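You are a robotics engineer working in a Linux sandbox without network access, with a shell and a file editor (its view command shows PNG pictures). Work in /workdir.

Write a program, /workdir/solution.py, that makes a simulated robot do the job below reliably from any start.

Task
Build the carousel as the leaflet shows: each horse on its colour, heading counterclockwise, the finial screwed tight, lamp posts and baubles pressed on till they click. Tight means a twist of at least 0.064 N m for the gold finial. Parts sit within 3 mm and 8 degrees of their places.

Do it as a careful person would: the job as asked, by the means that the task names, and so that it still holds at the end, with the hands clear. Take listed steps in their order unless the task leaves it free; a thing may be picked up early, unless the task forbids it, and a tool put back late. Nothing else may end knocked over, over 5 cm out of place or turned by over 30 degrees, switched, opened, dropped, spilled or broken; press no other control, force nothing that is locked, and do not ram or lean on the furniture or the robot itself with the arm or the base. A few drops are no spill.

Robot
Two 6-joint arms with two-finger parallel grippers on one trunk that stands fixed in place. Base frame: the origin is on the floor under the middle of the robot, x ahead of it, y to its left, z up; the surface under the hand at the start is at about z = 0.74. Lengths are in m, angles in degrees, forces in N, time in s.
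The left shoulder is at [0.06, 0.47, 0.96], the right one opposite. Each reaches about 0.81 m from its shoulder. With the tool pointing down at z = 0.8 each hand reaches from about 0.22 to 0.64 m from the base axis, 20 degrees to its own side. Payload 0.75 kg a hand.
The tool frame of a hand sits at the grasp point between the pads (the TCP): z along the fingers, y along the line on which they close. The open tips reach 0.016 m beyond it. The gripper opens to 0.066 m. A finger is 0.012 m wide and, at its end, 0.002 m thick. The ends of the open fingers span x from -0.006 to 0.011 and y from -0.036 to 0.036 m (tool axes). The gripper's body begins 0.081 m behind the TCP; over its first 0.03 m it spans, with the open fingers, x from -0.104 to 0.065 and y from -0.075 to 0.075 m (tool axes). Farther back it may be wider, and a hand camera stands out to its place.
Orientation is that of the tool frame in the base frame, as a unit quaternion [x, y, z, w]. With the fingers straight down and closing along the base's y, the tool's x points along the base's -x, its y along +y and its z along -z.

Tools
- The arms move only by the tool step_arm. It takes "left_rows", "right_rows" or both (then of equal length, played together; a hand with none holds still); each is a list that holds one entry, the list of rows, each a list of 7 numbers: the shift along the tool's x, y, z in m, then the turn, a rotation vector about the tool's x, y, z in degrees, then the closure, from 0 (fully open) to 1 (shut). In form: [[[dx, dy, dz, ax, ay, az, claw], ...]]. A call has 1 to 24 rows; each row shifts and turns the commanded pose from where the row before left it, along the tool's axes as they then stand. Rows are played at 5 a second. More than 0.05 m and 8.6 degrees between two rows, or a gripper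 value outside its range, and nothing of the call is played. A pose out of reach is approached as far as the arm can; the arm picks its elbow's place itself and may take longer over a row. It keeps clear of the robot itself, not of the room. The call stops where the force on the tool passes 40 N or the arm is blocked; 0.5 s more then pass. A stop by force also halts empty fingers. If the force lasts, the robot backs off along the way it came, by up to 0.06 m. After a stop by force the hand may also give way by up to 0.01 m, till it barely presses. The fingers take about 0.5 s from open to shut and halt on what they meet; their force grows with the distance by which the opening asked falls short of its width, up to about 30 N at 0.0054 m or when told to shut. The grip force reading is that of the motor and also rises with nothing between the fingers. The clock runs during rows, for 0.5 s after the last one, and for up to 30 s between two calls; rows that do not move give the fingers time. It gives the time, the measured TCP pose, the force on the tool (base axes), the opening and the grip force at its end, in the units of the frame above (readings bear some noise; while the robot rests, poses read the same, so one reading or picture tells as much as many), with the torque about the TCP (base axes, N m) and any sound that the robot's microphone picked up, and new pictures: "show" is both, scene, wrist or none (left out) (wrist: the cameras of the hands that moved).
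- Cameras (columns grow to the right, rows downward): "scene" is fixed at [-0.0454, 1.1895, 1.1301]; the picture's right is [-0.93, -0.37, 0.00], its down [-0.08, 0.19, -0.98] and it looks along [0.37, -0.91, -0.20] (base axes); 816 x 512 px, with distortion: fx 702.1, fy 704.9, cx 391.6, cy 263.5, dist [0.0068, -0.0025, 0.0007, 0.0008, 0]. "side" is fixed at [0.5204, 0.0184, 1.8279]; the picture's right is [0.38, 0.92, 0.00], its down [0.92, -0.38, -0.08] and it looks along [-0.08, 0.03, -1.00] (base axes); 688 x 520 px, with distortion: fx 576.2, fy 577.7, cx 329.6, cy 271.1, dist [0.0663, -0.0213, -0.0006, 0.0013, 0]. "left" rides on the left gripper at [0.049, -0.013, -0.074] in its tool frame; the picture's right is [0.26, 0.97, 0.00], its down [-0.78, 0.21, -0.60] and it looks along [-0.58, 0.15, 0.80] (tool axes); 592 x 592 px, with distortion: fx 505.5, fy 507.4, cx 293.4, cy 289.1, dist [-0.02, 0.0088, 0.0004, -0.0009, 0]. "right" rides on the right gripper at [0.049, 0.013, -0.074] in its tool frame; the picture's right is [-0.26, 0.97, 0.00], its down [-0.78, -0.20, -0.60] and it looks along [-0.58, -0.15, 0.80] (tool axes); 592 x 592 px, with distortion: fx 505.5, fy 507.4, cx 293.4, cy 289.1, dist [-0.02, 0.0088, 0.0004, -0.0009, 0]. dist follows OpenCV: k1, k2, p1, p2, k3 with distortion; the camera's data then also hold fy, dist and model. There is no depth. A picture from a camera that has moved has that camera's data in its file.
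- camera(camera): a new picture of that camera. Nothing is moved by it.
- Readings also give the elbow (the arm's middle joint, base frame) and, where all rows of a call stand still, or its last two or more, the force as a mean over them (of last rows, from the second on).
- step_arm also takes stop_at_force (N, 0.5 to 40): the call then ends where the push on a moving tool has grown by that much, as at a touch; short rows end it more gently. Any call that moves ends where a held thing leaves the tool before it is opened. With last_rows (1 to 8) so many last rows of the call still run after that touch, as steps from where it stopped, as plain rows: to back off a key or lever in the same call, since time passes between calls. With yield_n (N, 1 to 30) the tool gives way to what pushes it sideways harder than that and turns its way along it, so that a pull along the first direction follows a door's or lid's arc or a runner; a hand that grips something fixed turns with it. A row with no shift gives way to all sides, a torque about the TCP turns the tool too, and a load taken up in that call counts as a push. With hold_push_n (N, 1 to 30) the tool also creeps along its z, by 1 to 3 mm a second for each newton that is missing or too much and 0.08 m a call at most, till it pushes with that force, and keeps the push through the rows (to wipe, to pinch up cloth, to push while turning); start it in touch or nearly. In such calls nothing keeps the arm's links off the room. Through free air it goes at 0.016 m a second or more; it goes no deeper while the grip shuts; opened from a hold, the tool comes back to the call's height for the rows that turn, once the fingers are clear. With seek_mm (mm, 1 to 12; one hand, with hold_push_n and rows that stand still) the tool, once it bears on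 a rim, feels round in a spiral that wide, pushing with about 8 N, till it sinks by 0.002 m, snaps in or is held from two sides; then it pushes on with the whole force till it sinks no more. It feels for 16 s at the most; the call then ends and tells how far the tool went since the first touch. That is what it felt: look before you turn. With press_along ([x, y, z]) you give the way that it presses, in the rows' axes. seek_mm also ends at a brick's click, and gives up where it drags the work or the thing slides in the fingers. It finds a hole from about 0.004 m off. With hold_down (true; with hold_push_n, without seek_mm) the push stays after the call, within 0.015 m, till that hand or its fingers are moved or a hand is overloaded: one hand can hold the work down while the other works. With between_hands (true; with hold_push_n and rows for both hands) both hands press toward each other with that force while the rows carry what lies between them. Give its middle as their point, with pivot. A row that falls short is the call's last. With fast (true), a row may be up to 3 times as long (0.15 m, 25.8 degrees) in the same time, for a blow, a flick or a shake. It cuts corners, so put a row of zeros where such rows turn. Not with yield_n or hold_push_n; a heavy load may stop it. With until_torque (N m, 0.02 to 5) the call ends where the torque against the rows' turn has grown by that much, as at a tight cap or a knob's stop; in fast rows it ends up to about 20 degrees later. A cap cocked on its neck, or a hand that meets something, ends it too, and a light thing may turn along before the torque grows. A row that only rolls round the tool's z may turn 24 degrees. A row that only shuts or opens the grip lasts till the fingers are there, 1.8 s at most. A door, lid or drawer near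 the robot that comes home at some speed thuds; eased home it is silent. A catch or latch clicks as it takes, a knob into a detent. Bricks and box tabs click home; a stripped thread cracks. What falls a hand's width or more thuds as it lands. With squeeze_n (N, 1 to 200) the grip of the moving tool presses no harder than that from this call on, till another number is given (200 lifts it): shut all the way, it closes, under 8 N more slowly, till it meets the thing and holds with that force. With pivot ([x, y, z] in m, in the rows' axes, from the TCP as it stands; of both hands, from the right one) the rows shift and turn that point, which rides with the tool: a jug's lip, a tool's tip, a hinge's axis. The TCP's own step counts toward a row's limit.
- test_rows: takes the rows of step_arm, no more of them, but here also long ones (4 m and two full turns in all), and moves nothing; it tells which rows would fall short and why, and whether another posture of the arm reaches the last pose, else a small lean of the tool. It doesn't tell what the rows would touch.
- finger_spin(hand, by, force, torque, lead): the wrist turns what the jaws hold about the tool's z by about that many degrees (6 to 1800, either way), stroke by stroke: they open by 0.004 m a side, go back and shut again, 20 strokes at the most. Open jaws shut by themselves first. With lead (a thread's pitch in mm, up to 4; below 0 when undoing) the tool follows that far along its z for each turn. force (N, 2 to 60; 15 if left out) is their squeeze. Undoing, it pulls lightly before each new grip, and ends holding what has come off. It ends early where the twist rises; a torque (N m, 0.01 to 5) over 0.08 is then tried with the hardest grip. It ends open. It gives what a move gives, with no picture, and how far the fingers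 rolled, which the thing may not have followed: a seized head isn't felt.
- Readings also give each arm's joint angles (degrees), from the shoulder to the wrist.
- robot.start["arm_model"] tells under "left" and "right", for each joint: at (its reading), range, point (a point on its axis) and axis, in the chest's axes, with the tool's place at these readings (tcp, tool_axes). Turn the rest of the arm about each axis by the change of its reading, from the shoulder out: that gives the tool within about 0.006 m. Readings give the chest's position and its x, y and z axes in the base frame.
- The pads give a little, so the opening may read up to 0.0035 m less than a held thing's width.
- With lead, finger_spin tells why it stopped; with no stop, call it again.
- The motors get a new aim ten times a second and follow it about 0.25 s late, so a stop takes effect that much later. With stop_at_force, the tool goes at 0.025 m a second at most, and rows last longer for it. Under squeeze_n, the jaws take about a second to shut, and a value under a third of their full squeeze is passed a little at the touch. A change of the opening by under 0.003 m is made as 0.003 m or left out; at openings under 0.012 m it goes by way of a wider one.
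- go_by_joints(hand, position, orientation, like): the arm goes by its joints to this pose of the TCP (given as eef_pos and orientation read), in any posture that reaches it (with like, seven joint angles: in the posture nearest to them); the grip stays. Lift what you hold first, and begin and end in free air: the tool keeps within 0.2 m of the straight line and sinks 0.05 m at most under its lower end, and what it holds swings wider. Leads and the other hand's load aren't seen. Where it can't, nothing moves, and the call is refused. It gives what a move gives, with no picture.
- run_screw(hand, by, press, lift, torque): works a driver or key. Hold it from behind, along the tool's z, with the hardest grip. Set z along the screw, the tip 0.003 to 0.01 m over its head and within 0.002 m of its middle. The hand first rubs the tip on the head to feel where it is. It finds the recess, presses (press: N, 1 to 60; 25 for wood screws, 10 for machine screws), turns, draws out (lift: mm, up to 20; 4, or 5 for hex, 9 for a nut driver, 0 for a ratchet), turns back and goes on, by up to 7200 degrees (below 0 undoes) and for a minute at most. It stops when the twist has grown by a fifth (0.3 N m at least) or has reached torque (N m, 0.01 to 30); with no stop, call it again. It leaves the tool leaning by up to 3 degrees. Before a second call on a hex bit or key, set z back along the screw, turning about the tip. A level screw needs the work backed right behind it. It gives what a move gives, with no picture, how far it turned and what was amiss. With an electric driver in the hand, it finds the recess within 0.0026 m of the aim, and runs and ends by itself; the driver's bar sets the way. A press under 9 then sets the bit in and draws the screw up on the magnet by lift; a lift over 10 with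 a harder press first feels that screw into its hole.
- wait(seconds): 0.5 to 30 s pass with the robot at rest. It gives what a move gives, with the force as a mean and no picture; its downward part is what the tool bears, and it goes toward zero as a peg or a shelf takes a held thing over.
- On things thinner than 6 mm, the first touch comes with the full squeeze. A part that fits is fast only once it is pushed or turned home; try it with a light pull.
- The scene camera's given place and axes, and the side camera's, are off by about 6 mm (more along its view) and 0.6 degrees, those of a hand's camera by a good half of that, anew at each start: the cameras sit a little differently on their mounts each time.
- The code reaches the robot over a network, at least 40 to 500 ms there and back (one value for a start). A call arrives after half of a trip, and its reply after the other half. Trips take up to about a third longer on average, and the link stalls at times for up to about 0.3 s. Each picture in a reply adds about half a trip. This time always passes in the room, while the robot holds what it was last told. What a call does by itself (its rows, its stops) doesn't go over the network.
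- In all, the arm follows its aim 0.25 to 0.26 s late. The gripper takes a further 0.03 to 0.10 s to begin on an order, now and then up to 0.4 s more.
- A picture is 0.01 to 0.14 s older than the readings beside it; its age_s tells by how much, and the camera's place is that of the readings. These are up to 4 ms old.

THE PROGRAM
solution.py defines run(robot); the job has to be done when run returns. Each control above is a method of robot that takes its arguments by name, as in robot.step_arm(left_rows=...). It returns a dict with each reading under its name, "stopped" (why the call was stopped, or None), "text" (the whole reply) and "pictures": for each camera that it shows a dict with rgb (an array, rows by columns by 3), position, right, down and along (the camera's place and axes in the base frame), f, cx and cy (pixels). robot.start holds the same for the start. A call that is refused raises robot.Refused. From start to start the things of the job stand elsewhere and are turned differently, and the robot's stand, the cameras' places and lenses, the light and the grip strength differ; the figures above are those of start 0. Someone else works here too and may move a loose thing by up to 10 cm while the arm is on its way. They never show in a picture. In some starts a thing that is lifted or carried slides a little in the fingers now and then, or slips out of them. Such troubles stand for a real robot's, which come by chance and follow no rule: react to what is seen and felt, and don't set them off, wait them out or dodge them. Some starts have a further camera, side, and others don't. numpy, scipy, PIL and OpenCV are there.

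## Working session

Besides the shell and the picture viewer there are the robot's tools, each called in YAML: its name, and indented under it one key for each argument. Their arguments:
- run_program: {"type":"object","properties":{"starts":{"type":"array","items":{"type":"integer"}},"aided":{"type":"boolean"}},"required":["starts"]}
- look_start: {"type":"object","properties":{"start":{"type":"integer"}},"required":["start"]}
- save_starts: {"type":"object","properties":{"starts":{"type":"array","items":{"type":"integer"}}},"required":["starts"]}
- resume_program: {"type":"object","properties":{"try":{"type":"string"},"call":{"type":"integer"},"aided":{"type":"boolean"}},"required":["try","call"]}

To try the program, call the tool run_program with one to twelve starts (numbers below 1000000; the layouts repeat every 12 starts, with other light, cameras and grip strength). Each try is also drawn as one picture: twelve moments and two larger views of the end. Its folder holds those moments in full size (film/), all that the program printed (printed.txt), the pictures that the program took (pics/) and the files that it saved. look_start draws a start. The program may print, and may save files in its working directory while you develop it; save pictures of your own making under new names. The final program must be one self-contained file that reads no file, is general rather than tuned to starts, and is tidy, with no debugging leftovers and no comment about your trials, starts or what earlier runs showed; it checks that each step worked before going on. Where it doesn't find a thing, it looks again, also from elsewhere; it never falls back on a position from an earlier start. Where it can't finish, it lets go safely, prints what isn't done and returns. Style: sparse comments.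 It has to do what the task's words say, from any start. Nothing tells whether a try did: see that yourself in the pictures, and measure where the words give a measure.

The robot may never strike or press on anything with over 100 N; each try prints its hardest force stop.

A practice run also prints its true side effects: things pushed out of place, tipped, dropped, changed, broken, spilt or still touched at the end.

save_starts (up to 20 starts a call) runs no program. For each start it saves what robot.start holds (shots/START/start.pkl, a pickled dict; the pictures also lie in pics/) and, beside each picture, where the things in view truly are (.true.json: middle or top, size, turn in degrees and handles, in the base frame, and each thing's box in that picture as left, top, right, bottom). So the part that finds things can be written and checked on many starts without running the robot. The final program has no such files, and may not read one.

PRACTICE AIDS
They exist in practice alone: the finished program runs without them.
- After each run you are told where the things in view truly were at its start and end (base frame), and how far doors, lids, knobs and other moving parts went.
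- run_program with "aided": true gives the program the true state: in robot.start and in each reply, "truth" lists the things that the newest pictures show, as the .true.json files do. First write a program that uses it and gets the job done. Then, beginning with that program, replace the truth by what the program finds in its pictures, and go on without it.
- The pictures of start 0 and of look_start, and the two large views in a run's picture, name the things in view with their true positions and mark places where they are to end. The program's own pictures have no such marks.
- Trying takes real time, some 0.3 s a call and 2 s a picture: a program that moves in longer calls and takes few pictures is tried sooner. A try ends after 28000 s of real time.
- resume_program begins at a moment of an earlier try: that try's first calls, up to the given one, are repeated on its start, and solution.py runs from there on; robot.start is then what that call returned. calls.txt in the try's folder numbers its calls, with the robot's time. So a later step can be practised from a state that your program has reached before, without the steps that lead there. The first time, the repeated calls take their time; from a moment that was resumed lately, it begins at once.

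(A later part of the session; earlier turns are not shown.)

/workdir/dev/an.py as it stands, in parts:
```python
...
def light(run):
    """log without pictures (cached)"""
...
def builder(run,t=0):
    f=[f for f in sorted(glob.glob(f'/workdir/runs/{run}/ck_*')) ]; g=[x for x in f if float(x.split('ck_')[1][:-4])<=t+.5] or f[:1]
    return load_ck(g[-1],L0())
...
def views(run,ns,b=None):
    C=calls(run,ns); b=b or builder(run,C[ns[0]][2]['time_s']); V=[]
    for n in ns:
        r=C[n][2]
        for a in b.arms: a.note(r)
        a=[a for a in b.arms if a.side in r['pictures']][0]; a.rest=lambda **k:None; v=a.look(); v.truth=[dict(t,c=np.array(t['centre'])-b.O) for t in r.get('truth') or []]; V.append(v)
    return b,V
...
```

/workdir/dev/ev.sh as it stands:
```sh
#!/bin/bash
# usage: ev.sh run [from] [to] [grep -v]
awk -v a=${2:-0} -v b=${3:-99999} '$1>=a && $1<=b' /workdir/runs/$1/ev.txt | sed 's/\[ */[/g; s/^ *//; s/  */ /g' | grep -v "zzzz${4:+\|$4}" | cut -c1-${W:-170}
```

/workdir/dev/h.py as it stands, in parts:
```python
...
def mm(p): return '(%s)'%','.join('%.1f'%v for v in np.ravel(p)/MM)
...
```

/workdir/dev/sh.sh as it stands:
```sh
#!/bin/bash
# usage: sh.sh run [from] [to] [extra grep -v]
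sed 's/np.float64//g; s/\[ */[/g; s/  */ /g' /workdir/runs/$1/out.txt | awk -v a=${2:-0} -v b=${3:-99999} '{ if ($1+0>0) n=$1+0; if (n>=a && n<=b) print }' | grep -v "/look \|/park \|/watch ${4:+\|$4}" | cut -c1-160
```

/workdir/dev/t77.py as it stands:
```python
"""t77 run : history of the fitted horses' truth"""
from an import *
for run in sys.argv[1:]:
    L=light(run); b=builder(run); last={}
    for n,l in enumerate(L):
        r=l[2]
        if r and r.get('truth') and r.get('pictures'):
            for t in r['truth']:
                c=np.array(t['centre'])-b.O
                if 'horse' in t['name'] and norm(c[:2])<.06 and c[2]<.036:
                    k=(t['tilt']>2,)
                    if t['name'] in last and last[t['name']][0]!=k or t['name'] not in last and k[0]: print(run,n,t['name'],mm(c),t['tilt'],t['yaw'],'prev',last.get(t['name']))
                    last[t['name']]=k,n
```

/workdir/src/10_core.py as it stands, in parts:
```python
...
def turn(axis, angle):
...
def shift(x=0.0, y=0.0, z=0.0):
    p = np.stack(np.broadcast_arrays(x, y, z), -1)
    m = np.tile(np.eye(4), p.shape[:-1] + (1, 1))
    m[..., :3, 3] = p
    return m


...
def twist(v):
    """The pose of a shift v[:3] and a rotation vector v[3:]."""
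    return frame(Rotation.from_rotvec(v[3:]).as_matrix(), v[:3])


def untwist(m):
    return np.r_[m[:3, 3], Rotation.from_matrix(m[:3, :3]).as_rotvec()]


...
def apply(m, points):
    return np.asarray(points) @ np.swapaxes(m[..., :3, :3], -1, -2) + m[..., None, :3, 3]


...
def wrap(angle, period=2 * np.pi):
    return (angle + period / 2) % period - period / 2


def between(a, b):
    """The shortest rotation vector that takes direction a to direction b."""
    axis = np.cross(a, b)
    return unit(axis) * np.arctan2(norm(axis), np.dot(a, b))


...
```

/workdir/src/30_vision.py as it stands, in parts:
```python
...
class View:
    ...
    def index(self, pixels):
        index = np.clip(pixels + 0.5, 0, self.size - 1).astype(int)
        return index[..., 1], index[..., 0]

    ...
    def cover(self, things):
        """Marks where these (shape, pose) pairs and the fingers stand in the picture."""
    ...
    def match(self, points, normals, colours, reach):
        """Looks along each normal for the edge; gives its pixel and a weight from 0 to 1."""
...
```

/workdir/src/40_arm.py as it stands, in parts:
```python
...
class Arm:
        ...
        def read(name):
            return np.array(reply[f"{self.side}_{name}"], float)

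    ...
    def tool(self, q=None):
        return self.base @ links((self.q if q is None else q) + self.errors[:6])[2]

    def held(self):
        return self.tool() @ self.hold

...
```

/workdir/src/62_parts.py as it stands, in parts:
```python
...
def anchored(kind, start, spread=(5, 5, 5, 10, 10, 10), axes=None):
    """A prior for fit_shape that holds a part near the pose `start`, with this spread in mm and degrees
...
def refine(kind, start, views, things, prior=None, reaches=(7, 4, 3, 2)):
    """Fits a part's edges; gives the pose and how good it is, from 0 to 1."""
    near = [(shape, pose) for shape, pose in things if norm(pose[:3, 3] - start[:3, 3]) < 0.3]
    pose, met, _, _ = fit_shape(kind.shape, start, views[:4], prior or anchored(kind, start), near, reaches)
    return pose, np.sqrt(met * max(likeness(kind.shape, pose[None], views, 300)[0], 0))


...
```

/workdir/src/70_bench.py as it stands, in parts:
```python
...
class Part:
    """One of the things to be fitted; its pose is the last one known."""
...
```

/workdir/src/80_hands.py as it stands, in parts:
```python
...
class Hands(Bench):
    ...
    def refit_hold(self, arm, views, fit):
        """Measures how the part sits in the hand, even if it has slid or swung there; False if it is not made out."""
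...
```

```bash
cd /workdir/dev; cat > t80.py <<'E'
"""own-camera hold fit of horses against the truth"""
from an import *
rows=[]
for run in sys.argv[1:]:
    L=light(run); want={}
    for line in open(f'/workdir/runs/{run}/out.txt'):
        m=re.match(r'(\d+) t\d+ look/\S+ (\w) op([\d.]+) .*part \[(.*?)\] tilt \[(.*?)\]',line)
        if m and float(m[3])<5: want[int(m[1])]=(np.array(m[4].split(),float)*MM,np.array(m[5].split(),float)*DEG)
    ns=sorted(want)[:15]
    if not ns: continue
    b,V=views(run,ns)
    for n,v in zip(ns,V):
        foot,t=want[n]; arm=v.arm; tool=arm.tool(v.q)
        T=[x for x in v.truth if 'horse' in x['name'] and norm(x['c']-foot)<.06]
        if not T: continue
        T=T[0]; kind=KINDS[T['name']]
        ax=np.r_[t,np.sqrt(max(1-t@t,0))]
        if np.dot(ax,(tool@PINCH)[:3,3]-foot)<np.dot(ax*(1,1,-1),(tool@PINCH)[:3,3]-foot): ax[2]*=-1
        P=shift(*foot)@twist(np.r_[0,0,0,between(-DOWN,ax)])@turn(Z,np.arange(360)*DEG)
        yaw=np.arctan2(P[:,1,0],P[:,0,0])
        k=np.argmin(np.abs(wrap(yaw-T['yaw']*DEG))*.02+norm(apply(P,[mid(T['name'])])[:,0]-T['c'],axis=1)); start=P[k]
        v.cover([])
        pose,q=refine(kind,start,[v],[],anchored(kind,start,(3,.5,3,1.5,10,1.5),tool@PINCH),(16,10,6,4,3))
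        tl=lambda p:np.arccos(p[2,2])/DEG
        h=inv(tool)@start; ch=untwist(inv(tool@PINCH)@pose@inv(start)@tool@PINCH)
        print(run[-3:],n,kind.name[:5],'slant%4.0f q%.2f'%(np.arctan2(h[0,2],-h[2,2])/DEG,q),'tilt true%4d bel%6.1f fit%6.1f'%(T['tilt'],tl(start)-T['tilt'],tl(pose)-T['tilt']),
          'c bel %.1f fit %.1f'%tuple(norm(apply(p,[mid(T['name'])])[0]-T['c'])/MM for p in(start,pose)),'chg',mm(ch[:3]),np.round(ch[3:]/DEG,1))
E
python3 t80.py 031_start108 031_start109 031_start111 031_start113 031_start118 2>&1 | cut -c1-150
```

```text
108 101 teal  slant -54 q0.53 tilt true 111 bel   0.4 fit   1.5 c bel 0.9 fit 1.4 chg (-0.3,-0.1,-0.2) [0.2 1.3 0.2]
108 150 teal  slant -40 q0.54 tilt true  73 bel  -0.7 fit   1.0 c bel 1.8 fit 0.8 chg (0.2,0.3,0.6) [0.2 1.9 0.7]
108 152 teal  slant -40 q0.52 tilt true  60 bel   0.4 fit   0.7 c bel 2.0 fit 1.3 chg (0.5,0.2,0.3) [-0.4  1.5  0.3]
108 155 teal  slant -40 q0.53 tilt true 100 bel  -0.6 fit   0.8 c bel 2.0 fit 1.2 chg (0.5,0.2,0.3) [-0.1  1.7  0.3]
108 219 white slant -47 q0.56 tilt true  79 bel   0.4 fit   0.5 c bel 1.2 fit 1.3 chg (0.4,0.1,-0.1) [-2.  -0.2 -0.7]
108 221 white slant -47 q0.63 tilt true  64 bel  -0.4 fit  -0.1 c bel 1.1 fit 1.0 chg (0.3,0.1,0.1) [-1.2 -0.3 -0.3]
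108 224 white slant -47 q0.52 tilt true  65 bel  -0.8 fit  -0.2 c bel 0.8 fit 0.6 chg (0.4,0.3,-0.1) [-1.5 -0.1 -0.3]
108 254 white slant -53 q0.35 tilt true  81 bel   4.1 fit  -0.9 c bel 3.5 fit 1.5 chg (-0.0,-0.3,0.4) [-0.  -5.1 -0.6]
108 256 white slant -54 q0.61 tilt true  68 bel   5.2 fit   0.6 c bel 3.2 fit 1.9 chg (0.5,0.0,-2.3) [-3.6 -4.6 -2.2]
108 258 white slant -54 q0.30 tilt true  81 bel   3.1 fit   1.5 c bel 1.1 fit 2.1 chg (0.7,-0.1,-3.3) [-0.  -3.   1.2]
108 276 white slant -54 q0.27 tilt true  81 bel   5.8 fit  -0.1 c bel 2.3 fit 4.6 chg (1.4,-0.2,1.0) [-0.4 -6.3  0.2]
108 278 white slant -54 q0.52 tilt true  64 bel   3.3 fit   0.8 c bel 4.4 fit 6.6 chg (1.3,0.7,-5.2) [-3.1 -4.5 -2.5]
108 283 white slant -54 q0.44 tilt true  64 bel   3.4 fit   0.7 c bel 4.0 fit 6.5 chg (1.6,0.8,-5.7) [-2.2 -4.6 -2. ]
108 321 pink  slant -47 q0.52 tilt true  80 bel  -1.3 fit  -0.0 c bel 0.8 fit 2.6 chg (0.4,0.2,-2.1) [-0.7  1.1  0.1]
108 323 pink  slant -47 q0.51 tilt true  64 bel  -1.0 fit  -0.0 c bel 1.0 fit 2.9 chg (0.5,0.4,-2.3) [-0.   1.3  0.5]
109 137 teal  slant -47 q0.51 tilt true  78 bel   0.7 fit   0.5 c bel 0.7 fit 1.9 chg (-0.3,0.7,-1.2) [-0.7 -0.2 -0.8]
109 139 teal  slant -47 q0.47 tilt true 105 bel   0.1 fit   0.1 c bel 0.6 fit 1.1 chg (-0.6,0.4,-0.8) [1.  0.1 0.7]
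109 141 teal  slant -47 q0.48 tilt true  40 bel  -0.1 fit   0.4 c bel 1.1 fit 1.9 chg (-0.5,0.2,-0.7) [-0.2  0.1  0.5]
109 199 teal  slant -63 q0.60 tilt true  92 bel   0.9 fit  -0.3 c bel 1.6 fit 1.0 chg (0.9,1.3,-0.1) [ 2.  -1.1  0.5]
109 201 teal  slant -62 q0.62 tilt true 119 bel  -0.4 fit  -0.3 c bel 1.4 fit 0.9 chg (0.4,0.2,0.7) [-0.  -0.   0.2]
109 210 teal  slant -62 q0.61 tilt true 101 bel  -0.1 fit  -0.0 c bel 1.1 fit 0.9 chg (0.3,0.2,0.7) [-0.6 -0.1 -0.2]
109 223 teal  slant -62 q0.61 tilt true  92 bel  -0.9 fit  -0.6 c bel 0.6 fit 0.8 chg (0.1,-0.1,1.5) [-1.1  0.2 -0.3]
109 225 teal  slant -62 q0.63 tilt true 119 bel  -0.6 fit  -0.6 c bel 1.4 fit 0.9 chg (0.3,0.1,0.8) [ 0.3 -0.1  0.4]
109 228 teal  slant -62 q0.62 tilt true  73 bel  -0.8 fit  -0.6 c bel 1.6 fit 1.0 chg (0.4,0.1,0.7) [0.5 0.  0.5]
109 242 teal  slant -62 q0.62 tilt true  94 bel  -0.1 fit  -0.7 c bel 1.0 fit 0.9 chg (0.6,0.4,0.3) [ 0.3 -0.6  0.1]
109 244 teal  slant -62 q0.61 tilt true 119 bel  -0.6 fit  -0.6 c bel 1.5 fit 0.5 chg (0.2,0.2,1.0) [ 0.5 -0.1  0.4]
109 247 teal  slant -62 q0.63 tilt true  73 bel  -1.0 fit  -0.8 c bel 1.1 fit 0.7 chg (0.1,0.0,0.9) [ 0.1 -0.   0.3]
109 260 teal  slant -62 q0.62 tilt true  95 bel  -0.7 fit  -1.0 c bel 1.1 fit 0.3 chg (0.5,0.4,0.5) [ 0.5 -0.4  0.2]
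109 262 teal  slant -62 q0.63 tilt true 119 bel  -0.6 fit  -0.5 c bel 1.6 fit 0.8 chg (0.2,0.2,0.9) [-0.2  0.  -0. ]
109 266 teal  slant -62 q0.62 tilt true  73 bel  -0.7 fit  -0.6 c bel 1.2 fit 0.3 chg (0.2,0.1,0.8) [ 0.6 -0.1  0.5]
111 165 purpl slant  33 q0.53 tilt true  17 bel   0.3 fit   0.5 c bel 0.2 fit 0.1 chg (0.2,-0.0,0.2) [ 0.3 -0.6 -0.6]
111 167 purpl slant  33 q0.49 tilt true  38 bel   0.9 fit   0.5 c bel 0.6 fit 0.4 chg (0.3,-0.0,0.1) [-0.2 -0.6  0.2]
111 170 purpl slant  33 q0.56 tilt true  57 bel  -0.2 fit   0.1 c bel 1.1 fit 0.9 chg (0.2,-0.2,0.1) [ 0.4 -0.6 -0.8]
111 180 purpl slant  33 q0.52 tilt true  17 bel   0.1 fit   0.2 c bel 2.9 fit 0.6 chg (-1.0,-0.1,2.1) [-0.1 -0.7  0. ]
111 182 purpl slant  33 q0.50 tilt true  38 bel   0.6 fit   0.0 c bel 2.4 fit 0.4 chg (-0.8,-0.0,1.9) [ 0.2 -0.8 -0.2]
111 185 purpl slant  33 q0.58 tilt true  57 bel   0.4 fit   0.7 c bel 3.2 fit 0.9 chg (-1.0,-0.2,2.2) [ 0.4 -0.7 -0.6]
111 218 purpl slant  40 q0.46 tilt true  18 bel   1.0 fit   0.4 c bel 1.4 fit 0.5 chg (0.0,-0.0,0.3) [-0.6  1.9  0.6]
111 220 purpl slant  40 q0.45 tilt true  51 bel   0.3 fit   0.2 c bel 2.6 fit 1.1 chg (0.2,0.1,0.6) [-0.5  1.5  0.9]
111 223 purpl slant  40 q0.49 tilt true  60 bel   0.8 fit  -0.5 c bel 1.9 fit 0.6 chg (0.3,0.1,0.1) [-1.2  1.8  2.1]
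111 252 purpl slant -40 q0.66 tilt true  74 bel  -1.4 fit  -0.2 c bel 0.8 fit 1.1 chg (-0.2,-0.3,-0.2) [1.5 1.2 2.4]
111 254 purpl slant -40 q0.46 tilt true  97 bel   2.7 fit  -3.1 c bel 1.6 fit 3.1 chg (0.9,-0.2,0.9) [ 1.8 -6.4  2. ]
111 257 purpl slant -40 q0.66 tilt true  59 bel   1.0 fit   0.2 c bel 2.3 fit 0.5 chg (-0.2,-0.1,-0.2) [-1.6 -2.5 -1.4]
111 270 purpl slant -40 q0.67 tilt true  70 bel   2.9 fit   0.5 c bel 2.2 fit 0.6 chg (-0.0,0.0,-0.5) [-3.1 -2.6 -3.5]
111 272 purpl slant -40 q0.45 tilt true  97 bel   2.9 fit  -2.8 c bel 1.8 fit 3.2 chg (0.9,-0.0,1.3) [ 1.6 -6.4  1.8]
111 274 purpl slant -40 q0.67 tilt true  62 bel   2.3 fit   0.4 c bel 2.9 fit 1.1 chg (-0.3,-0.2,-0.1) [-2.5 -2.5 -2.5]
113 184 teal  slant  62 q0.60 tilt true  28 bel  -0.5 fit  -0.6 c bel 1.1 fit 0.5 chg (0.1,0.0,-0.7) [-0.2 -0.1 -0.1]
113 186 teal  slant  62 q0.59 tilt true  83 bel  -0.4 fit  -0.2 c bel 0.7 fit 2.6 chg (1.0,0.1,-2.4) [-1.  -0.   0.9]
113 188 teal  slant  62 q0.59 tilt true  27 bel   0.1 fit  -0.0 c bel 0.7 fit 1.1 chg (0.1,0.2,-0.6) [-0.1 -0.2 -0.1]
113 259 pink  slant -54 q0.62 tilt true  86 bel  -0.1 fit  -1.1 c bel 2.0 fit 1.3 chg (1.4,0.4,-1.4) [ 0.8 -0.9  0.4]
113 261 pink  slant -54 q0.60 tilt true  96 bel  -0.2 fit  -0.8 c bel 2.2 fit 1.2 chg (1.4,0.5,-1.1) [-0.  -0.7 -0.4]
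113 264 pink  slant -54 q0.63 tilt true  68 bel  -0.2 fit  -1.0 c bel 1.5 fit 1.0 chg (1.5,0.5,-1.5) [ 0.2 -0.9 -0.3]
113 275 pink  slant -54 q0.64 tilt true  86 bel  -0.4 fit  -0.8 c bel 1.9 fit 0.9 chg (1.3,0.2,-0.9) [-0.7 -0.4 -0.5]
113 277 pink  slant -54 q0.61 tilt true  96 bel   0.1 fit  -0.5 c bel 2.3 fit 0.7 chg (1.5,0.5,-1.1) [ 0.1 -0.5 -0.4]
113 280 pink  slant -54 q0.65 tilt true  68 bel  -0.2 fit  -0.8 c bel 1.4 fit 0.5 chg (1.6,0.5,-1.4) [-0.1 -0.6 -0.3]
118 166 pink  slant  47 q0.49 tilt true  23 bel  -0.4 fit  -0.5 c bel 1.5 fit 1.2 chg (-0.3,0.1,0.5) [-0.2 -0.4  0.8]
118 168 pink  slant  47 q0.49 tilt true  30 bel  -0.3 fit  -0.6 c bel 1.1 fit 1.2 chg (-0.2,0.1,0.1) [-0.2 -0.3  0.6]
118 170 pink  slant  47 q0.45 tilt true  70 bel   0.2 fit   0.4 c bel 1.1 fit 1.1 chg (-0.5,0.1,0.9) [ 0.  -0.4  0.4]
118 180 pink  slant  47 q0.49 tilt true  23 bel  -0.6 fit  -0.9 c bel 0.7 fit 0.6 chg (-0.2,0.1,0.1) [-0.2  0.   0.7]
118 182 pink  slant  47 q0.48 tilt true  30 bel  -0.1 fit  -0.4 c bel 0.9 fit 0.7 chg (-0.3,0.0,0.6) [-0.3 -0.1  0.8]
118 185 pink  slant  47 q0.46 tilt true  71 bel  -0.2 fit   0.0 c bel 1.0 fit 0.6 chg (-0.4,0.0,0.9) [-0.2 -0.4  0.5]
118 198 pink  slant  47 q0.49 tilt true  23 bel  -0.5 fit  -0.8 c bel 1.1 fit 1.0 chg (-0.3,0.0,0.5) [ 0.4  0.1 -0.1]
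118 200 pink  slant  47 q0.48 tilt true  30 bel   0.0 fit  -0.6 c bel 0.9 fit 1.2 chg (-0.5,0.1,1.1) [-0.2 -0.5  0.7]
118 202 pink  slant  47 q0.43 tilt true  64 bel   0.3 fit   0.0 c bel 0.9 fit 1.6 chg (0.3,0.2,-0.7) [-0.4 -0.1  0.8]
118 210 pink  slant  47 q0.48 tilt true  22 bel   0.4 fit   0.0 c bel 0.8 fit 0.9 chg (0.2,0.2,-0.3) [-0.8  0.5  0.8]
118 213 pink  slant  47 q0.47 tilt true  51 bel  -0.3 fit  -0.4 c bel 1.4 fit 0.9 chg (-0.1,0.1,0.4) [-0.6  0.4  0.7]
118 216 pink  slant  47 q0.48 tilt true  70 bel   0.4 fit   0.4 c bel 0.5 fit 0.5 chg (-0.4,0.2,0.8) [-0.5 -0.2  0.9]
```

```bash
cd /workdir/dev; python3 - <<'E'
s=open('t80.py').read()
a=s.index("        pose,q=refine(")
s=s[:a]+'''        tl=lambda p:np.arccos(p[2,2])/DEG
        res=[start]
        for sp,fb in(((1.5,.5,1.5,1.5,10,1.5),0),((1.5,.5,1.5,1.5,10,1.5),1),(HELD_SPREAD,1)):
            fit=lambda s:refine(kind,s,[v],[],anchored(kind,s,sp,tool@PINCH),(16,10,6,4,3))
            if fb:
                arm.q=v.q; arm.hold=inv(tool)@start; arm.part=Part(kind); b.refit_hold(arm,[v],fit); res.append(arm.held())
            else: res.append(fit(start)[0])
        rows.append([[abs(tl(p)-T['tilt']),norm(apply(p,[mid(T['name'])])[0]-T['c'])/MM] for p in res])
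R=np.array(rows); print(len(R))
for p in(50,90,97,100): print(p,np.percentile(R,p,axis=0).round(1).tolist())
'''
open('t81.py','w').write(s)
E
python3 t81.py 031_start108 031_start109 031_start111 031_start113 031_start118 031_start114 031_start116 031_start117 031_start119 2>&1 | cut -c1-150
```

```text
84
50 [[0.4, 1.3], [0.5, 1.0], [0.5, 1.0], [0.4, 1.0]]
90 [[2.6, 2.9], [1.5, 2.7], [1.6, 2.2], [1.2, 2.0]]
97 [[3.7, 5.1], [3.8, 5.1], [3.6, 4.3], [2.0, 4.0]]
100 [[5.8, 6.8], [6.8, 7.4], [8.0, 6.8], [5.8, 6.8]]
```

```bash
cd /workdir; python3 dev/t77.py 031_start119 | cut -c1-200 | head -30; grep -h "TROUBLE\|STOPPED\|REACH" runs/031_start119/ev.txt | cut -c1-170
```

```text
031_start119 568 teal horse (7.0,-51.0,34.0) 6 0.0 prev ((False,), 561)
 258 t488  TROUBLE the left arm finds no free way @ persist step set_in move travel cross
 260 t494    TROUBLE the left arm finds no free way @ put_down hover park move travel cross
```

```bash
cd /workdir; cat dev/t77.py; bash dev/ev.sh 031_start119 235 300; bash dev/ev.sh 031_start119 380 700 resistance | grep -v "grasp\|sight\|put_down"
```

```text
"""t77 run : history of the fitted horses' truth"""
from an import *
for run in sys.argv[1:]:
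    L=light(run); b=builder(run); last={}
    for n,l in enumerate(L):
        r=l[2]
        if r and r.get('truth') and r.get('pictures'):
            for t in r['truth']:
                c=np.array(t['centre'])-b.O
                if 'horse' in t['name'] and norm(c[:2])<.06 and c[2]<.036:
                    k=(t['tilt']>2,)
                    if t['name'] in last and last[t['name']][0]!=k or t['name'] not in last and k[0]: print(run,n,t['name'],mm(c),t['tilt'],t['yaw'],'prev',last.get(t['name']))
                    last[t['name']]=k,n
235 t441 sight -> (-216.7,-81.2,-42.6) [true-(0.7,2.2,-0.4) tilt90 yaw-180 vs tilt89 yaw1]
242 t454 feel_hold -> op12.6 [true-(-0.2,1.9,0.4) tilt90 yaw-179 vs tilt89 yaw1]
252 t478 line_up -> az -31 lean 38 roll 1 camover [true-(0.2,-0.3,-0.2) tilt2 yaw161 vs tilt1 yaw127]
255 t485 peck -> True (0.1,-0.6,2.1)
258 t488 sink -> True (1.2,0.2,0.7)
258 t488 TROUBLE the left arm finds no free way @ persist step set_in move travel cross
258 t488 recover 
260 t494 set_aside right
260 t494 put_down (-211.5,-75.5,-50.0) tilt0 ()
260 t494 TROUBLE the left arm finds no free way @ put_down hover park move travel cross
269 t515 find 
269 t515 step 1 post ck=515.0 cpu79 wall743 mem485
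269 t515 grasp post (-211.5,-75.5,-27.0) r az 127 lean 15 roll 0 camover op24
272 t520 sight -> (-210.0,-74.5,-25.5) [true-(-0.0,-0.5,-1.5) tilt0 yaw64 vs tilt0 yaw29]
279 t532 feel_hold -> op12.6 [true-(-0.5,-0.1,-1.6) tilt1 yaw64 vs tilt1 yaw30]
289 t548 line_up -> az 0 lean 15 roll 2 camover [true-(-0.2,-0.1,-0.2) tilt0 yaw-56 vs tilt0 yaw-89]
294 t558 peck -> True (-0.1,-0.7,1.7)
297 t561 sink -> True (2.3,1.3,1.0)
382 t709 peck -> True (-0.3,-0.5,2.7)
385 t712 sink -> True (1.0,1.3,0.9)
390 t718 HEARD snap
390 t718 press -> clicks+1 z-floor 2.5 F[0. 1. 21.]
393 t722 step 4 purpleH ck=722.4 cpu87 wall1012 mem485
410 t754 line_up -> az 67 lean 24 roll 0 camover [true-(2.2,0.2,0.3) tilt0 yaw90 vs tilt0 yaw89]
414 t763 peck -> True (-0.5,0.7,6.2)
417 t767 sink -> True (0.9,0.4,-0.6)
426 t780 inspect -> (-0.0,0.4,0.1) [-0.2 -0.1 0.3] [true-(2.0,0.6,-0.1) tilt0 yaw90 vs tilt0 yaw90]
426 t780 step 5 whiteH ck=779.8 cpu91 wall1068 mem485
445 t819 line_up -> az 74 lean 25 roll 0 camunder [true-(2.4,0.9,0.1) tilt1 yaw-179 vs tilt1 yaw-179]
450 t830 peck -> True (-0.2,-0.2,5.7)
453 t834 sink -> True (1.1,1.8,-2.2)
462 t848 inspect -> (0.3,0.3,0.1) [-0.1 0. -0.5] [true-(2.7,0.7,-0.1) tilt0 yaw180 vs tilt0 yaw179]
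462 t848 step 6 tealH ck=847.6 cpu96 wall1138 mem485
479 t880 line_up -> az 29 lean 15 roll 0 camunder [true-(2.3,1.1,-0.7) tilt0 yaw1 vs tilt0 yaw0]
484 t890 peck -> True (-0.2,-0.9,4.8)
487 t894 sink -> True (-0.2,1.0,-0.1)
494 t903 inspect -> (-0.2,-0.2,-0.0) [-0.1 -0.1 -0.5] [true-(2.2,1.3,0.0) tilt0 yaw0 vs tilt0 yaw0]
494 t903 step 7 pinkH ck=902.9 cpu100 wall1196 mem485
513 t941 line_up -> az -119 lean 0 roll 0 camunder [true-(2.1,0.8,-0.5) tilt0 yaw-90 vs tilt0 yaw-90]
517 t950 peck -> True (-0.6,-0.1,6.1)
520 t954 sink -> True (-1.1,-0.5,-0.4)
528 t966 inspect -> (0.1,-0.1,0.1) [-0.1 -0.1 1.3] [true-(1.8,1.1,-0.1) tilt0 yaw-88 vs tilt0 yaw-88]
528 t966 step 8 lower ck=965.6 cpu107 wall1258 mem485
528 t966 examine lower(-52.9,-379.0,-24.9)
545 t996 feel_hold -> op32.9 [true-(-0.9,-0.2,0.1) tilt1 yaw-68 vs tilt0 yaw21]
555 t1013 line_up -> az 6 lean 14 roll -1 camover [true-(1.5,1.1,0.2) tilt1 yaw90 vs tilt0 yaw-178]
560 t1026 peck -> True (0.3,-0.6,5.7)
563 t1029 sink -> True (0.2,0.5,-0.5)
571 t1041 inspect -> (0.2,-0.1,-0.3) [-0.3 -0.3 -1.1] [true-(1.8,1.1,0.3) tilt0 yaw88 vs tilt0 yaw178]
571 t1041 step 9 upper ck=1041.1 cpu113 wall1333 mem485
571 t1041 examine upper(-187.5,2.6,-32.8)
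589 t1076 feel_hold -> op32.4 [true-(0.4,-0.5,-0.3) tilt90 yaw-109 vs tilt89 yaw70]
597 t1090 line_up -> az -32 lean 47 roll 0 camover [true-(1.9,0.7,0.1) tilt1 yaw88 vs tilt0 yaw-92]
600 t1097 peck -> True (-0.1,-0.3,5.6)
603 t1100 sink -> True (1.3,1.0,0.0)
611 t1111 inspect -> (0.7,-0.2,0.0) [0.2 0. 0. ] [true-(2.4,1.9,0.2) tilt0 yaw90 vs tilt0 yaw-91]
611 t1111 step 10 canopy ck=1111.4 cpu118 wall1402 mem485
624 t1134 feel_hold -> op29.2 [true-(0.3,-0.2,0.6) tilt0 yaw-90 vs tilt0 yaw0]
632 t1146 line_up -> az -29 lean 40 roll 0 camunder [true-(2.2,1.7,0.6) tilt0 yaw-179 vs tilt0 yaw-88]
636 t1157 peck -> True (-0.4,-0.1,49.4)
643 t1166 sink -> True (-0.0,-0.4,0.2)
654 t1186 inspect -> (-0.2,-0.1,-0.2) [0.1 0.2 0.4] [true-(1.8,1.0,0.5) tilt0 yaw-178 vs tilt0 yaw-88]
654 t1186 step 11 finial ck=1186.4 cpu124 wall1477 mem485
665 t1205 feel_hold -> op22.3 [true-(0.8,-0.4,1.1) tilt0 yaw91 vs tilt0 yaw31]
678 t1221 line_up -> az -66 lean 55 roll 0 camunder [true-(0.5,0.1,-0.1) tilt1 yaw69 vs tilt0 yaw9]
682 t1231 peck -> True (0.4,-0.3,-0.1)
685 t1234 sink -> True (0.5,0.1,-0.3)
693 t1247 inspect -> (-0.1,0.0,0.0) [-0.1 0. -0. ] [true-(0.1,-0.7,-0.2) tilt0 yaw69 vs tilt0 yaw8]
700 t1261 wind right n21 az 114 lean 39 roll 0 camunder
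```

```bash
cd /workdir; cat dev/t76.py; bash dev/sh.sh 031_start119 556 569 | cut -c1-150; python3 - <<'E'
import sys; sys.path.insert(0,'dev')
from an import *
L=light('031_start119'); last={}
print(sorted({t['name'] for l in L if l[2] for t in l[2].get('truth') or []}))
E
cd dev; python3 t76.py 031_start119 r 559 567 teal
```

```text
"""t76 run side from to name : model clearance between the arm and a part along the calls"""
from an import *
run,side,a0,a1,name=sys.argv[1:6]; a0,a1=int(a0),int(a1)
L=light(run); b=builder(run,L[a0][2]['time_s']); a=b.arms[side=='r']
P=[p for p in b.parts if name in p.kind.name]
tree=cKDTree(np.concatenate([apply(p.pose,p.shape.points) for p in P]))
for n in range(a0,a1+1):
    a.note(L[n-1][2]); q0=a.q; a.note(L[n][2]); q1=a.q; best=[]
    for s in np.linspace(0,1,21):
        a.q=q0+(q1-q0)*s
        for nm,(sh,po) in zip('ffBS',limbs(a)):
            d,i=tree.query(apply(po,sh.points)); k=d.argmin(); best.append((d[k],s,nm,np.round(sh.points[k]/MM).astype(int),np.round(tree.data[i[k]]/MM).astype(int)))
    d=min(best,key=lambda t:t[0]); a.q=q1
    print(n,L[n][0],'%.0fmm s%.2f %s %s>%s'%(d[0]/MM,*d[1:]),desc(a.tool()),np.round(q1/DEG).astype(int))
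556 t1016 land/n3 r op32.9 g23 F[-9. -11. -0.] part [-0.9 -1.2 5.3] tilt [0.1 -0.1]
557 t1019 land/n3 r op32.9 g24 F[-10. -10. 0.] part [-0.2 -0.8 3. ] tilt [0.1 -0.1]
558 t1021 land/n3 r op32.9 g24 F[-11. -10. -0.] part [-0.4 1.5 2.6] tilt [-0.1 -0. ]
559 t1023 land/n3 r op32.9 g24 F[-12. -11. 4.] part [1. 0.3 -1.9] tilt [-0. 0.2]
560 t1026 land/n3 r op32.9 g24 F[-9. -10. 1.] part [0.3 -0.6 -4.3] tilt [-0. 0.2]
# peck -> True (0.3,-0.6,5.7)
561 t1026 look/n3 l op65.8 g0 F[-2. 8. 4.] tool [-178.4 15. 39.3]
 refine set_in/enter lower column q0.37 [0.2 -0. -3.9] tilt [0.5 0.1] change [-0.1 0.6 0.4] [0.1 0.5 -0. ] [(0.68)]
562 t1028 sink/n3 r op32.9 g24 F[2. 1. 3.] part [0.5 -0.2 -10. ] tilt [-0. 0.2]
563 t1029 sink/n3 r op32.9 g24 F[1. 0. 5.] part [0.5 -0.1 -10.5] tilt [-0. 0.1]
# sink -> True (0.2,0.5,-0.5)
564 t1030 slacken/n3 r op32.9 g24 F[-1. -1. 0.] part [0.5 -0.2 -10.5] tilt [-0. 0.1]
565 t1031 let_go/n3 r op45.1 g0 F[9. 8. 0.] tool [-2.2 2.3 41.3]
566 t1033 lift/n3 r op45.1 g0 F[-0. 1. -4.] tool [-2.2 2.5 74.9]
567 t1035 cross/n3 l op65.8 g0 F[5. -9. -3.] tool [-137.7 95.7 89.8]
568 t1036 look/n3 l op65.8 g0 F[6. -9. -3.] tool [-137.8 95.7 89.7]
569 t1038 cross/n3 l op65.8 g0 F[1. -1. 2.] tool [-137.1 143.4 21.6]
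['gold finial', 'lamp post', 'lower column', 'pink horse', 'purple bauble', 'purple horse', 'striped canopy', 'teal horse', 'upper column', 'white horse']
559 step_arm 11mm s1.00 f [ 11  20 -30]>[ -1 -46  78] az 4 lean 13 roll -1 camover [  42   48   57  -10   63 -129]
560 step_arm 10mm s1.00 f [ 11  20 -30]>[ -1 -46  78] az 4 lean 13 roll -1 camover [  42   48   58  -10   62 -129]
561 step_arm 10mm s0.00 f [ 11  20 -30]>[ -1 -46  78] az 4 lean 13 roll -1 camover [  42   48   58  -10   62 -129]
562 step_arm 8mm s1.00 f [ 12  22 -37]>[ -1 -46  78] az 4 lean 13 roll -1 camover [  42   49   58  -10   62 -129]
563 step_arm 8mm s1.00 f [ 12  22 -37]>[ -1 -46  78] az 4 lean 13 roll -1 camover [  42   49   58  -10   62 -129]
564 step_arm 8mm s1.00 f [ 12  22 -37]>[ -1 -46  78] az 4 lean 13 roll -1 camover [  42   49   58  -10   62 -129]
565 step_arm 2mm s0.00 f [ 14  22 -36]>[  1 -46  78] az 5 lean 14 roll -1 camover [  42   49   58  -10   61 -129]
566 step_arm 3mm s0.00 f [ 12  22 -37]>[ -1 -46  78] az 4 lean 13 roll -1 camover [  42   47   55   -9   67 -130]
567 go_by_joints 15mm s0.00 f [ 3 11 -7]>[ -1 -46  78] az 4 lean 13 roll -1 camover [  42   47   55   -9   67 -130]
```

```bash
cd /workdir; cat src/50_room.py
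```

```text
# ---------------------------------------------------------------- room to move

CELL = 1.5 * MM
CORNER = np.array([-0.45, -0.8])
FLOOR_PLAN = CORNER + CELL * np.moveaxis(np.mgrid[:600, :1068], 0, -1)
TRAVEL_MARGINS = np.array([3, 10, 20]) * MM


def hand_points():
    """Points on a fingertip, on the rest of that finger and on the hand's body, in tool axes."""
    body = prism(oblong(-20, 22, -77, 77), -98, -72, BLACK) + prism(oblong(20, 64, -25, 25), -93, -69, BLACK)
    body += prism(oblong(-113, -65, -22, 22), -134, -98, BLACK) + prism(oblong(-65, 20, -25, 25), -130, -90, BLACK)
    body += hull(np.c_[oblong(-38, 22, -40, 40), [-135] * 4], np.c_[oblong(-24, 22, -77, 77), [-98] * 4], BLACK)[:4]
    body += lathe([(38, -240), (38, -130, BLACK)], 12)
    tip = np.r_[FINGER.vertices, FINGER.points]
    finger = np.r_[FINGER.vertices, Shape([(c / MM, BLACK) for c in FINGER.corners], 9).points]
    return tip[tip[:, 2] > -8 * MM], finger[finger[:, 2] <= -8 * MM], Shape(body, 15)


TIP_POINTS, FINGER_POINTS, BODY = hand_points()
BODY_POINTS = BODY.points
SLEEVE = Shape(lathe([(0, 0), (40, 0, BLACK), (40, 330), (0, 330)], 8), 22)


def limbs(arm):
    """The (shape, pose) pairs of an arm from the elbow on."""
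    _, fore, tool = (arm.base @ link for link in links(arm.q + arm.errors[:6]))
    return [(FINGER, tool @ shift(y=arm.opening / 2)), (FINGER_MATE, tool @ shift(y=-arm.opening / 2)), (BODY, tool),
            (SLEEVE, fore)]


def burden(arm):
    return [(arm.part.shape, arm.tool() @ arm.hold)] if arm.part else []


def cells(points):
    return np.clip(((points[..., :2] - CORNER) / CELL + 0.5).astype(int), 0, np.array(FLOOR_PLAN.shape[:2]) - 1)


def stamp(heights, shape, pose):
    """Raises the height map to cover a shape."""
    points = apply(pose, np.r_[shape.points, shape.vertices])
    np.maximum.at(heights, tuple(cells(points).T), points[:, 2])


class Terrain:
    """A height map of everything that the hands must stay clear of, and the things that hang above it."""

    def __init__(self, heights, things=(), hanging=()):
        self.heights, self.widened = heights.copy(), {}
        for shape, pose in things:
            stamp(self.heights, shape, pose)
        self.hanging = hanging and cKDTree(np.concatenate([apply(pose, shape.points[:600]) for shape, pose in hanging]))

    def height(self, points, margin):
        size = 2 * round(margin / CELL) + 1
        if size not in self.widened:
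            self.widened[size] = cv2.dilate(self.heights, cv2.getStructuringElement(cv2.MORPH_ELLIPSE, (size, size)))
        index = cells(points)
        return self.widened[size][index[..., 0], index[..., 1]]

    def headroom(self, poses, points, margin):
        """For each pose, the least height of its points over all that lies within the margin of them."""
        rooms = [np.zeros(0)]
        for first in range(0, len(poses), 400):
            placed_points = apply(np.float32(poses[first:first + 400]), np.float32(points))
            rooms.append((placed_points[..., 2] - self.height(placed_points, margin)).min(1))
        return np.concatenate(rooms)

    def clears(self, tools, opening, extra=0.0):
        """Whether the hand is free at each of these poses; extra widens its margins."""
        free = np.ones(len(tools), bool)
        for points, margin, lift in ((TIP_POINTS, 1.5 * MM, -1.5 * MM), (FINGER_POINTS, 3 * MM, 0)):
            points = points + (0, opening / 2, 0)
            free[free] = self.headroom(tools[free], np.r_[points, points * (1, -1, 1)], margin + extra) > lift
        free[free] = self.headroom(tools[free], BODY_POINTS, 9 * MM + extra) > 5 * MM + extra
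        return free

    def passes(self, arm, postures, margin):
        """Whether the hand and its load keep this far from everything in each posture."""
        fingers = np.r_[FINGER.vertices, FINGER_POINTS] + (0, arm.opening / 2, 0)
        points = np.r_[fingers, fingers * (1, -1, 1), BODY_POINTS]
        if arm.part:
            points = np.r_[points, apply(arm.hold, arm.part.shape.points[:400])]
        tools = arm.tool(postures)
        free = (self.headroom(tools, points, margin) > margin) & self.spares(arm, postures)
        if self.hanging:
            sleeves = arm.base @ links(postures[free] + arm.errors[:6])[1]
            limb = np.concatenate([apply(tools[free], points[::2]), apply(sleeves, SLEEVE.points)], 1)
            free[free] = np.isinf(self.hanging.query(limb, distance_upper_bound=margin + 12 * MM)[0]).all(1)
        return free

    def spares(self, arm, postures):
        """Whether the forearm is free in each posture."""
        return self.headroom(arm.base @ links(postures + arm.errors[:6])[1], SLEEVE.points, 15 * MM) > 5 * MM


def detours(arm, q):
    """Postures above and behind this one."""
    lifted = q - np.array([6, 14, 26])[:, None] * DEG * SHOULDER
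    backed = arm.joints(shift(z=np.array([0.01, 0.04, 0.06])) @ arm.tool(q) @ shift(z=np.array([-0.04, -0.04, -0.1])), q)
    return np.r_[lifted, backed, [np.r_[q[0], PARKED[1:5], q[5]]]]


def leeway(arm, postures, terrain):
    """How many of the margins the arm keeps in each posture."""
    return sum(terrain.passes(arm, postures, margin) for margin in TRAVEL_MARGINS)


def travel(arm, goal, terrain):
    """Takes the arm to a posture: straight up out of a tight place, across by its joints and straight down."""
    def clear_above(q):
        postures = arm.joints(raised(arm.tool(q), np.arange(0, 55, 10) * MM), q)
        room = leeway(arm, postures, terrain)
        usable = np.logical_and.accumulate(np.r_[True, np.isfinite(arm.cost(postures[1:]))] & (room >= room[0]))
        index = (room * usable).argmax()
        return postures[index] if index else q

    start, top = clear_above(arm.q), clear_above(goal)
    if start is not arm.q:
        arm.glide(arm.tool(start))
    cross(arm, top, terrain)
    if top is not goal:
        arm.glide(arm.tool(goal))


def cross(arm, goal, terrain):
    """Takes the arm to a posture by its joints, round what is in the way."""
    def blocked(a, b):
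        path = np.linspace(a, b, 3 + int(norm((b - a) * JOINT_WEIGHTS) / (1.2 * DEG)))
        from_ends = norm(arm.tool(path)[:, None, :3, 3] - arm.tool(ends)[:, :3, 3], axis=2)
        needed = np.minimum((end_levels + np.maximum(from_ends // (20 * MM) - 1, -0.5)).min(1), len(TRAVEL_MARGINS))
        return (leeway(arm, path, terrain) < np.floor(needed)).any()

    ends = np.array([arm.q, goal])
    end_levels = leeway(arm, ends, terrain)
    nodes = np.r_[detours(arm, arm.q), detours(arm, goal)]
    share = RANDOM.uniform(0, 1, (80, 1))
    scatter = RANDOM.normal((0, -12, 0, 0, 0, 0), (14, 14, 20, 25, 25, 25), (80, 6)) * DEG
    nodes = np.r_[nodes, share * arm.q + (1 - share) * goal + scatter]
    nodes = nodes[arm.cost(nodes) < 6]
    nodes = np.r_[ends, nodes[terrain.passes(arm, nodes, TRAVEL_MARGINS[-1])]]
    lengths = norm((nodes - nodes[:, None]) * JOINT_WEIGHTS, axis=2) + 20 * DEG
    here, checked, refusals = 0, set(), 0
    for _ in range(300):
        costs, onward = dijkstra(lengths, indices=1, return_predecessors=True)
        if not np.isfinite(costs[here]):
            break
        route = [here]
        while route[-1] != 1:
            route.append(onward[route[-1]])
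        a, b = next((leg for leg in zip(route, route[1:]) if leg not in checked), route[:2])
        if (a, b) not in checked:
            checked.add((a, b))
            if not blocked(nodes[a], nodes[b]):
                continue
        elif swing_far(arm, nodes[b]):
            if b == 1:
                return
            here = b
            continue
        elif (refusals := refusals + 1) > 3:
            break
        lengths[a, b] = lengths[b, a] = np.inf
    arm.mishaps.append(goal)
    raise NoWay(f"the {arm.side} arm finds no free way")


def swing_far(arm, goal, depth=2):
    """Swings to a posture, by halves where the robot refuses the whole way."""
    return arm.swing(goal) or depth > 0 and swing_far(arm, (arm.q + goal) / 2, depth - 1) and swing_far(
        arm, goal, depth - 1)


def viewpoints(arm, target, distances, terrain, margin):
    """Postures from which the arm's camera sees the target past its load: the postures, their lines of sight and costs."""
    azimuth, lean, spin, distance = combos(range(0, 360, 30), (8, 22, 36, 50, 64), range(0, 360, 30), distances)
    cameras = turn(Z, azimuth * DEG) @ turn(Y, np.pi - lean * DEG) @ turn(Z, spin * DEG) @ arm.mount
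    sights = cameras[:, :3, :3] @ unit(np.array([-0.33 * arm.signs[0], -0.15, 1] if arm.part else [0, 0, 1]))
    cameras[:, :3, 3] = target - sights * distance[:, None]
    q = arm.joints(cameras @ inv(arm.mount))
    cost = arm.cost(q)
    good = np.isfinite(cost)
    good[good] = terrain.passes(arm, q[good], margin)
    return q[good], sights[good], cost[good]
```

```bash
cd /workdir/dev; cat > t82.py <<'E'
"""t82 runs: drift of the base, from the fitted posts' truth"""
from an import *
for run in sys.argv[1:]:
    L=light(run); b=builder(run); last=np.zeros(2); out=[]
    for n,l in enumerate(L):
        r=l[2]
        if r and r.get('truth') and r.get('pictures'):
            C=np.array([np.array(t['centre'])-b.O for t in r['truth'] if 'post' in t['name']]).reshape(-1,3)
            C=C[(np.abs(np.abs(C[:,:2])-.047)<.008).all(1)&(np.abs(C[:,2]-.023)<.0012)]
            if len(C):
                d=(C[:,:2]-.047*np.sign(C[:,:2])).mean(0)
                if norm(d-last)>.0009: out.append('%d:%s'%(n,mm(d))); last=d
    print(run,' '.join(out[:12]))
E
python3 t82.py $(cd ../runs; ls -d 031_*); cd ..; bash dev/ev.sh 031_start119 297 345 | cut -c1-120;  bash dev/sh.sh 031_start119 295 312 | cut -c1-150
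```

```text
031_start108 597:(0.5,1.0)
031_start109 990:(1.0,0.5)
031_start110 545:(1.0,-0.0) 1062:(-0.0,0.5)
031_start111 608:(-0.0,-1.0) 641:(-0.0,0.0) 776:(-0.0,-1.0) 1273:(1.0,-0.5)
031_start112 154:(-0.0,1.0) 1000:(1.0,1.0) 1036:(-0.0,1.0) 1066:(0.5,0.0) 1116:(0.5,1.0)
031_start113 415:(1.0,0.7)
031_start114 346:(1.0,0.0)
031_start115 
031_start116 279:(1.0,0.0)
031_start117 855:(1.0,0.0)
031_start118 
031_start119 314:(1.5,1.0) 807:(2.5,1.0)
297 t561 sink -> True (2.3,1.3,1.0)
301 t567 HEARD snap
301 t567 press -> clicks+1 z-floor 4.4 F[2. 2. 20.]
304 t571 step 2 post ck=571.4 cpu81 wall815 mem485
304 t571 grasp post (86.9,-121.6,-30.0) r az 75 lean 16 roll 7 camover op24
308 t579 sight -> (87.4,-121.1,-30.9) [true-(-0.4,0.1,-0.1) tilt90 yaw12 vs tilt89 yaw12]
314 t594 feel_hold -> op12.4 [true-(-0.6,0.2,-0.9) tilt93 yaw-149 vs tilt95 yaw30]
326 t611 line_up -> az 28 lean 80 roll -1 camunder [true-(1.5,0.1,-0.0) tilt3 yaw-150 vs tilt2 yaw37]
333 t625 peck -> True (1.0,0.2,1.0)
336 t628 sink -> True (0.6,0.5,0.6)
340 t634 HEARD snap
340 t634 press -> clicks+1 z-floor 4.2 F[-5. -5. 19.]
343 t638 step 3 post ck=637.6 cpu84 wall909 mem485
343 t638 grasp post (83.2,-293.7,-30.9) r az 55 lean 16 roll -7 camover op24
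295 t559 look/n3 l op65.8 g0 F[-13. 8. 3.] tool [73. 70.5 71. ]
 refine set_in/enter lamp post q0.80 [46.5 -47.9 1. ] tilt [-0.1 1.1] change [-0.4 -0.1 -0.7] [-1. -0.1 0. ] [(0.84)]
296 t560 sink/n3 r op12.6 g24 F[6. 4. 6.] part [48.6 -46.7 1.2] tilt [-0.4 -0. ]
297 t561 sink/n3 r op12.6 g24 F[8. 6. 8.] part [49.2 -46.4 1. ] tilt [-0.6 -0.2]
# sink -> True (2.3,1.3,1.0)
298 t564 cross/n3 l op65.8 g0 F[6. -0. 2.] tool [-189.1 571.9 259.6]
299 t565 press/n3 r op12.6 g24 F[4. 3. 14.] part [49.3 -46.5 1. ] tilt [-0.6 -0.2]
300 t566 press/n3 r op12.4 g24 F[5. 4. 17.] part [49.5 -46.2 0.7] tilt [-0.7 -0.3]
301 t567 press/n3 r op12.4 g24 F[2. 2. 20.] part [48.6 -47.5 -0.6] tilt [-0.4 -0. ] {'heard': 'snap'}
# HEARD snap
# press -> clicks+1 z-floor 4.4 F[2. 2. 20.]
302 t568 slacken/n3 r op12.4 g24 F[5. 3. 0.] part [48.5 -47.5 -0.5] tilt [-0.4 -0. ]
303 t570 let_go/n3 r op24.6 g0 F[4. 4. -1.] tool [40.9 -46.7 45.2]
304 t571 lift/n3 r op24.6 g0 F[0. 1. -5.] tool [40.7 -46.3 79.2]
# step 2 post ck=571.4 cpu81 wall815 mem485
# grasp post (86.9,-121.6,-30.0) r az 75 lean 16 roll 7 camover op24
305 t573 open_wide/n3 r op66.0 g0 F[-1. -1. -4.] tool [41. -46.1 81.1]
306 t577 cross/n3 r op66.0 g0 F[-8. -2. 0.] tool [82. -159.8 81. ]
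307 t578 cross/n3 r op66.0 g0 F[-1. 0. 3.] tool [87.4 -148.6 32. ]
308 t579 look/n3 r op66.0 g0 F[-1. -0. 3.] tool [87.5 -148.2 31.8]
 refine g/sight lamp post q0.75 [82.6 -98.6 -31. ] tilt [12. -56.] change [0.4 0.4 -0.7] [0.5 0.1 0.2] [0]
 refine g/sight lamp post q0.76 [82.6 -98.6 -31.1] tilt [12. -56.] change [2.2 -0.6 0.1] [0.6 0.1 -3.1] [0]
 refine g/sight lamp post q0.27 [91.3 -139.4 -31.6] tilt [-11.9 56. ] change [-1.2 3.1 -0.4] [0. 0. -3.2] [0]
# sight -> (87.4,-121.1,-30.9) [true-(-0.4,0.1,-0.1) tilt90 yaw12 vs tilt89 yaw12]
309 t581 grasp/n3 r op24.4 g0 F[-4. -1. 2.] tool [89. -138.6 -5.6]
310 t583 land/n3 r op24.4 g0 F[-12. -2. 2.] tool [89.4 -137.7 -14.1]
311 t585 land/n3 r op24.4 g0 F[-15. -4. 3.] tool [89.8 -138.4 -20. ]
312 t592 grasp/n3 r op14.7 g24 F[-9. -2. 5.] tool [88.4 -138.5 -20.7]
```

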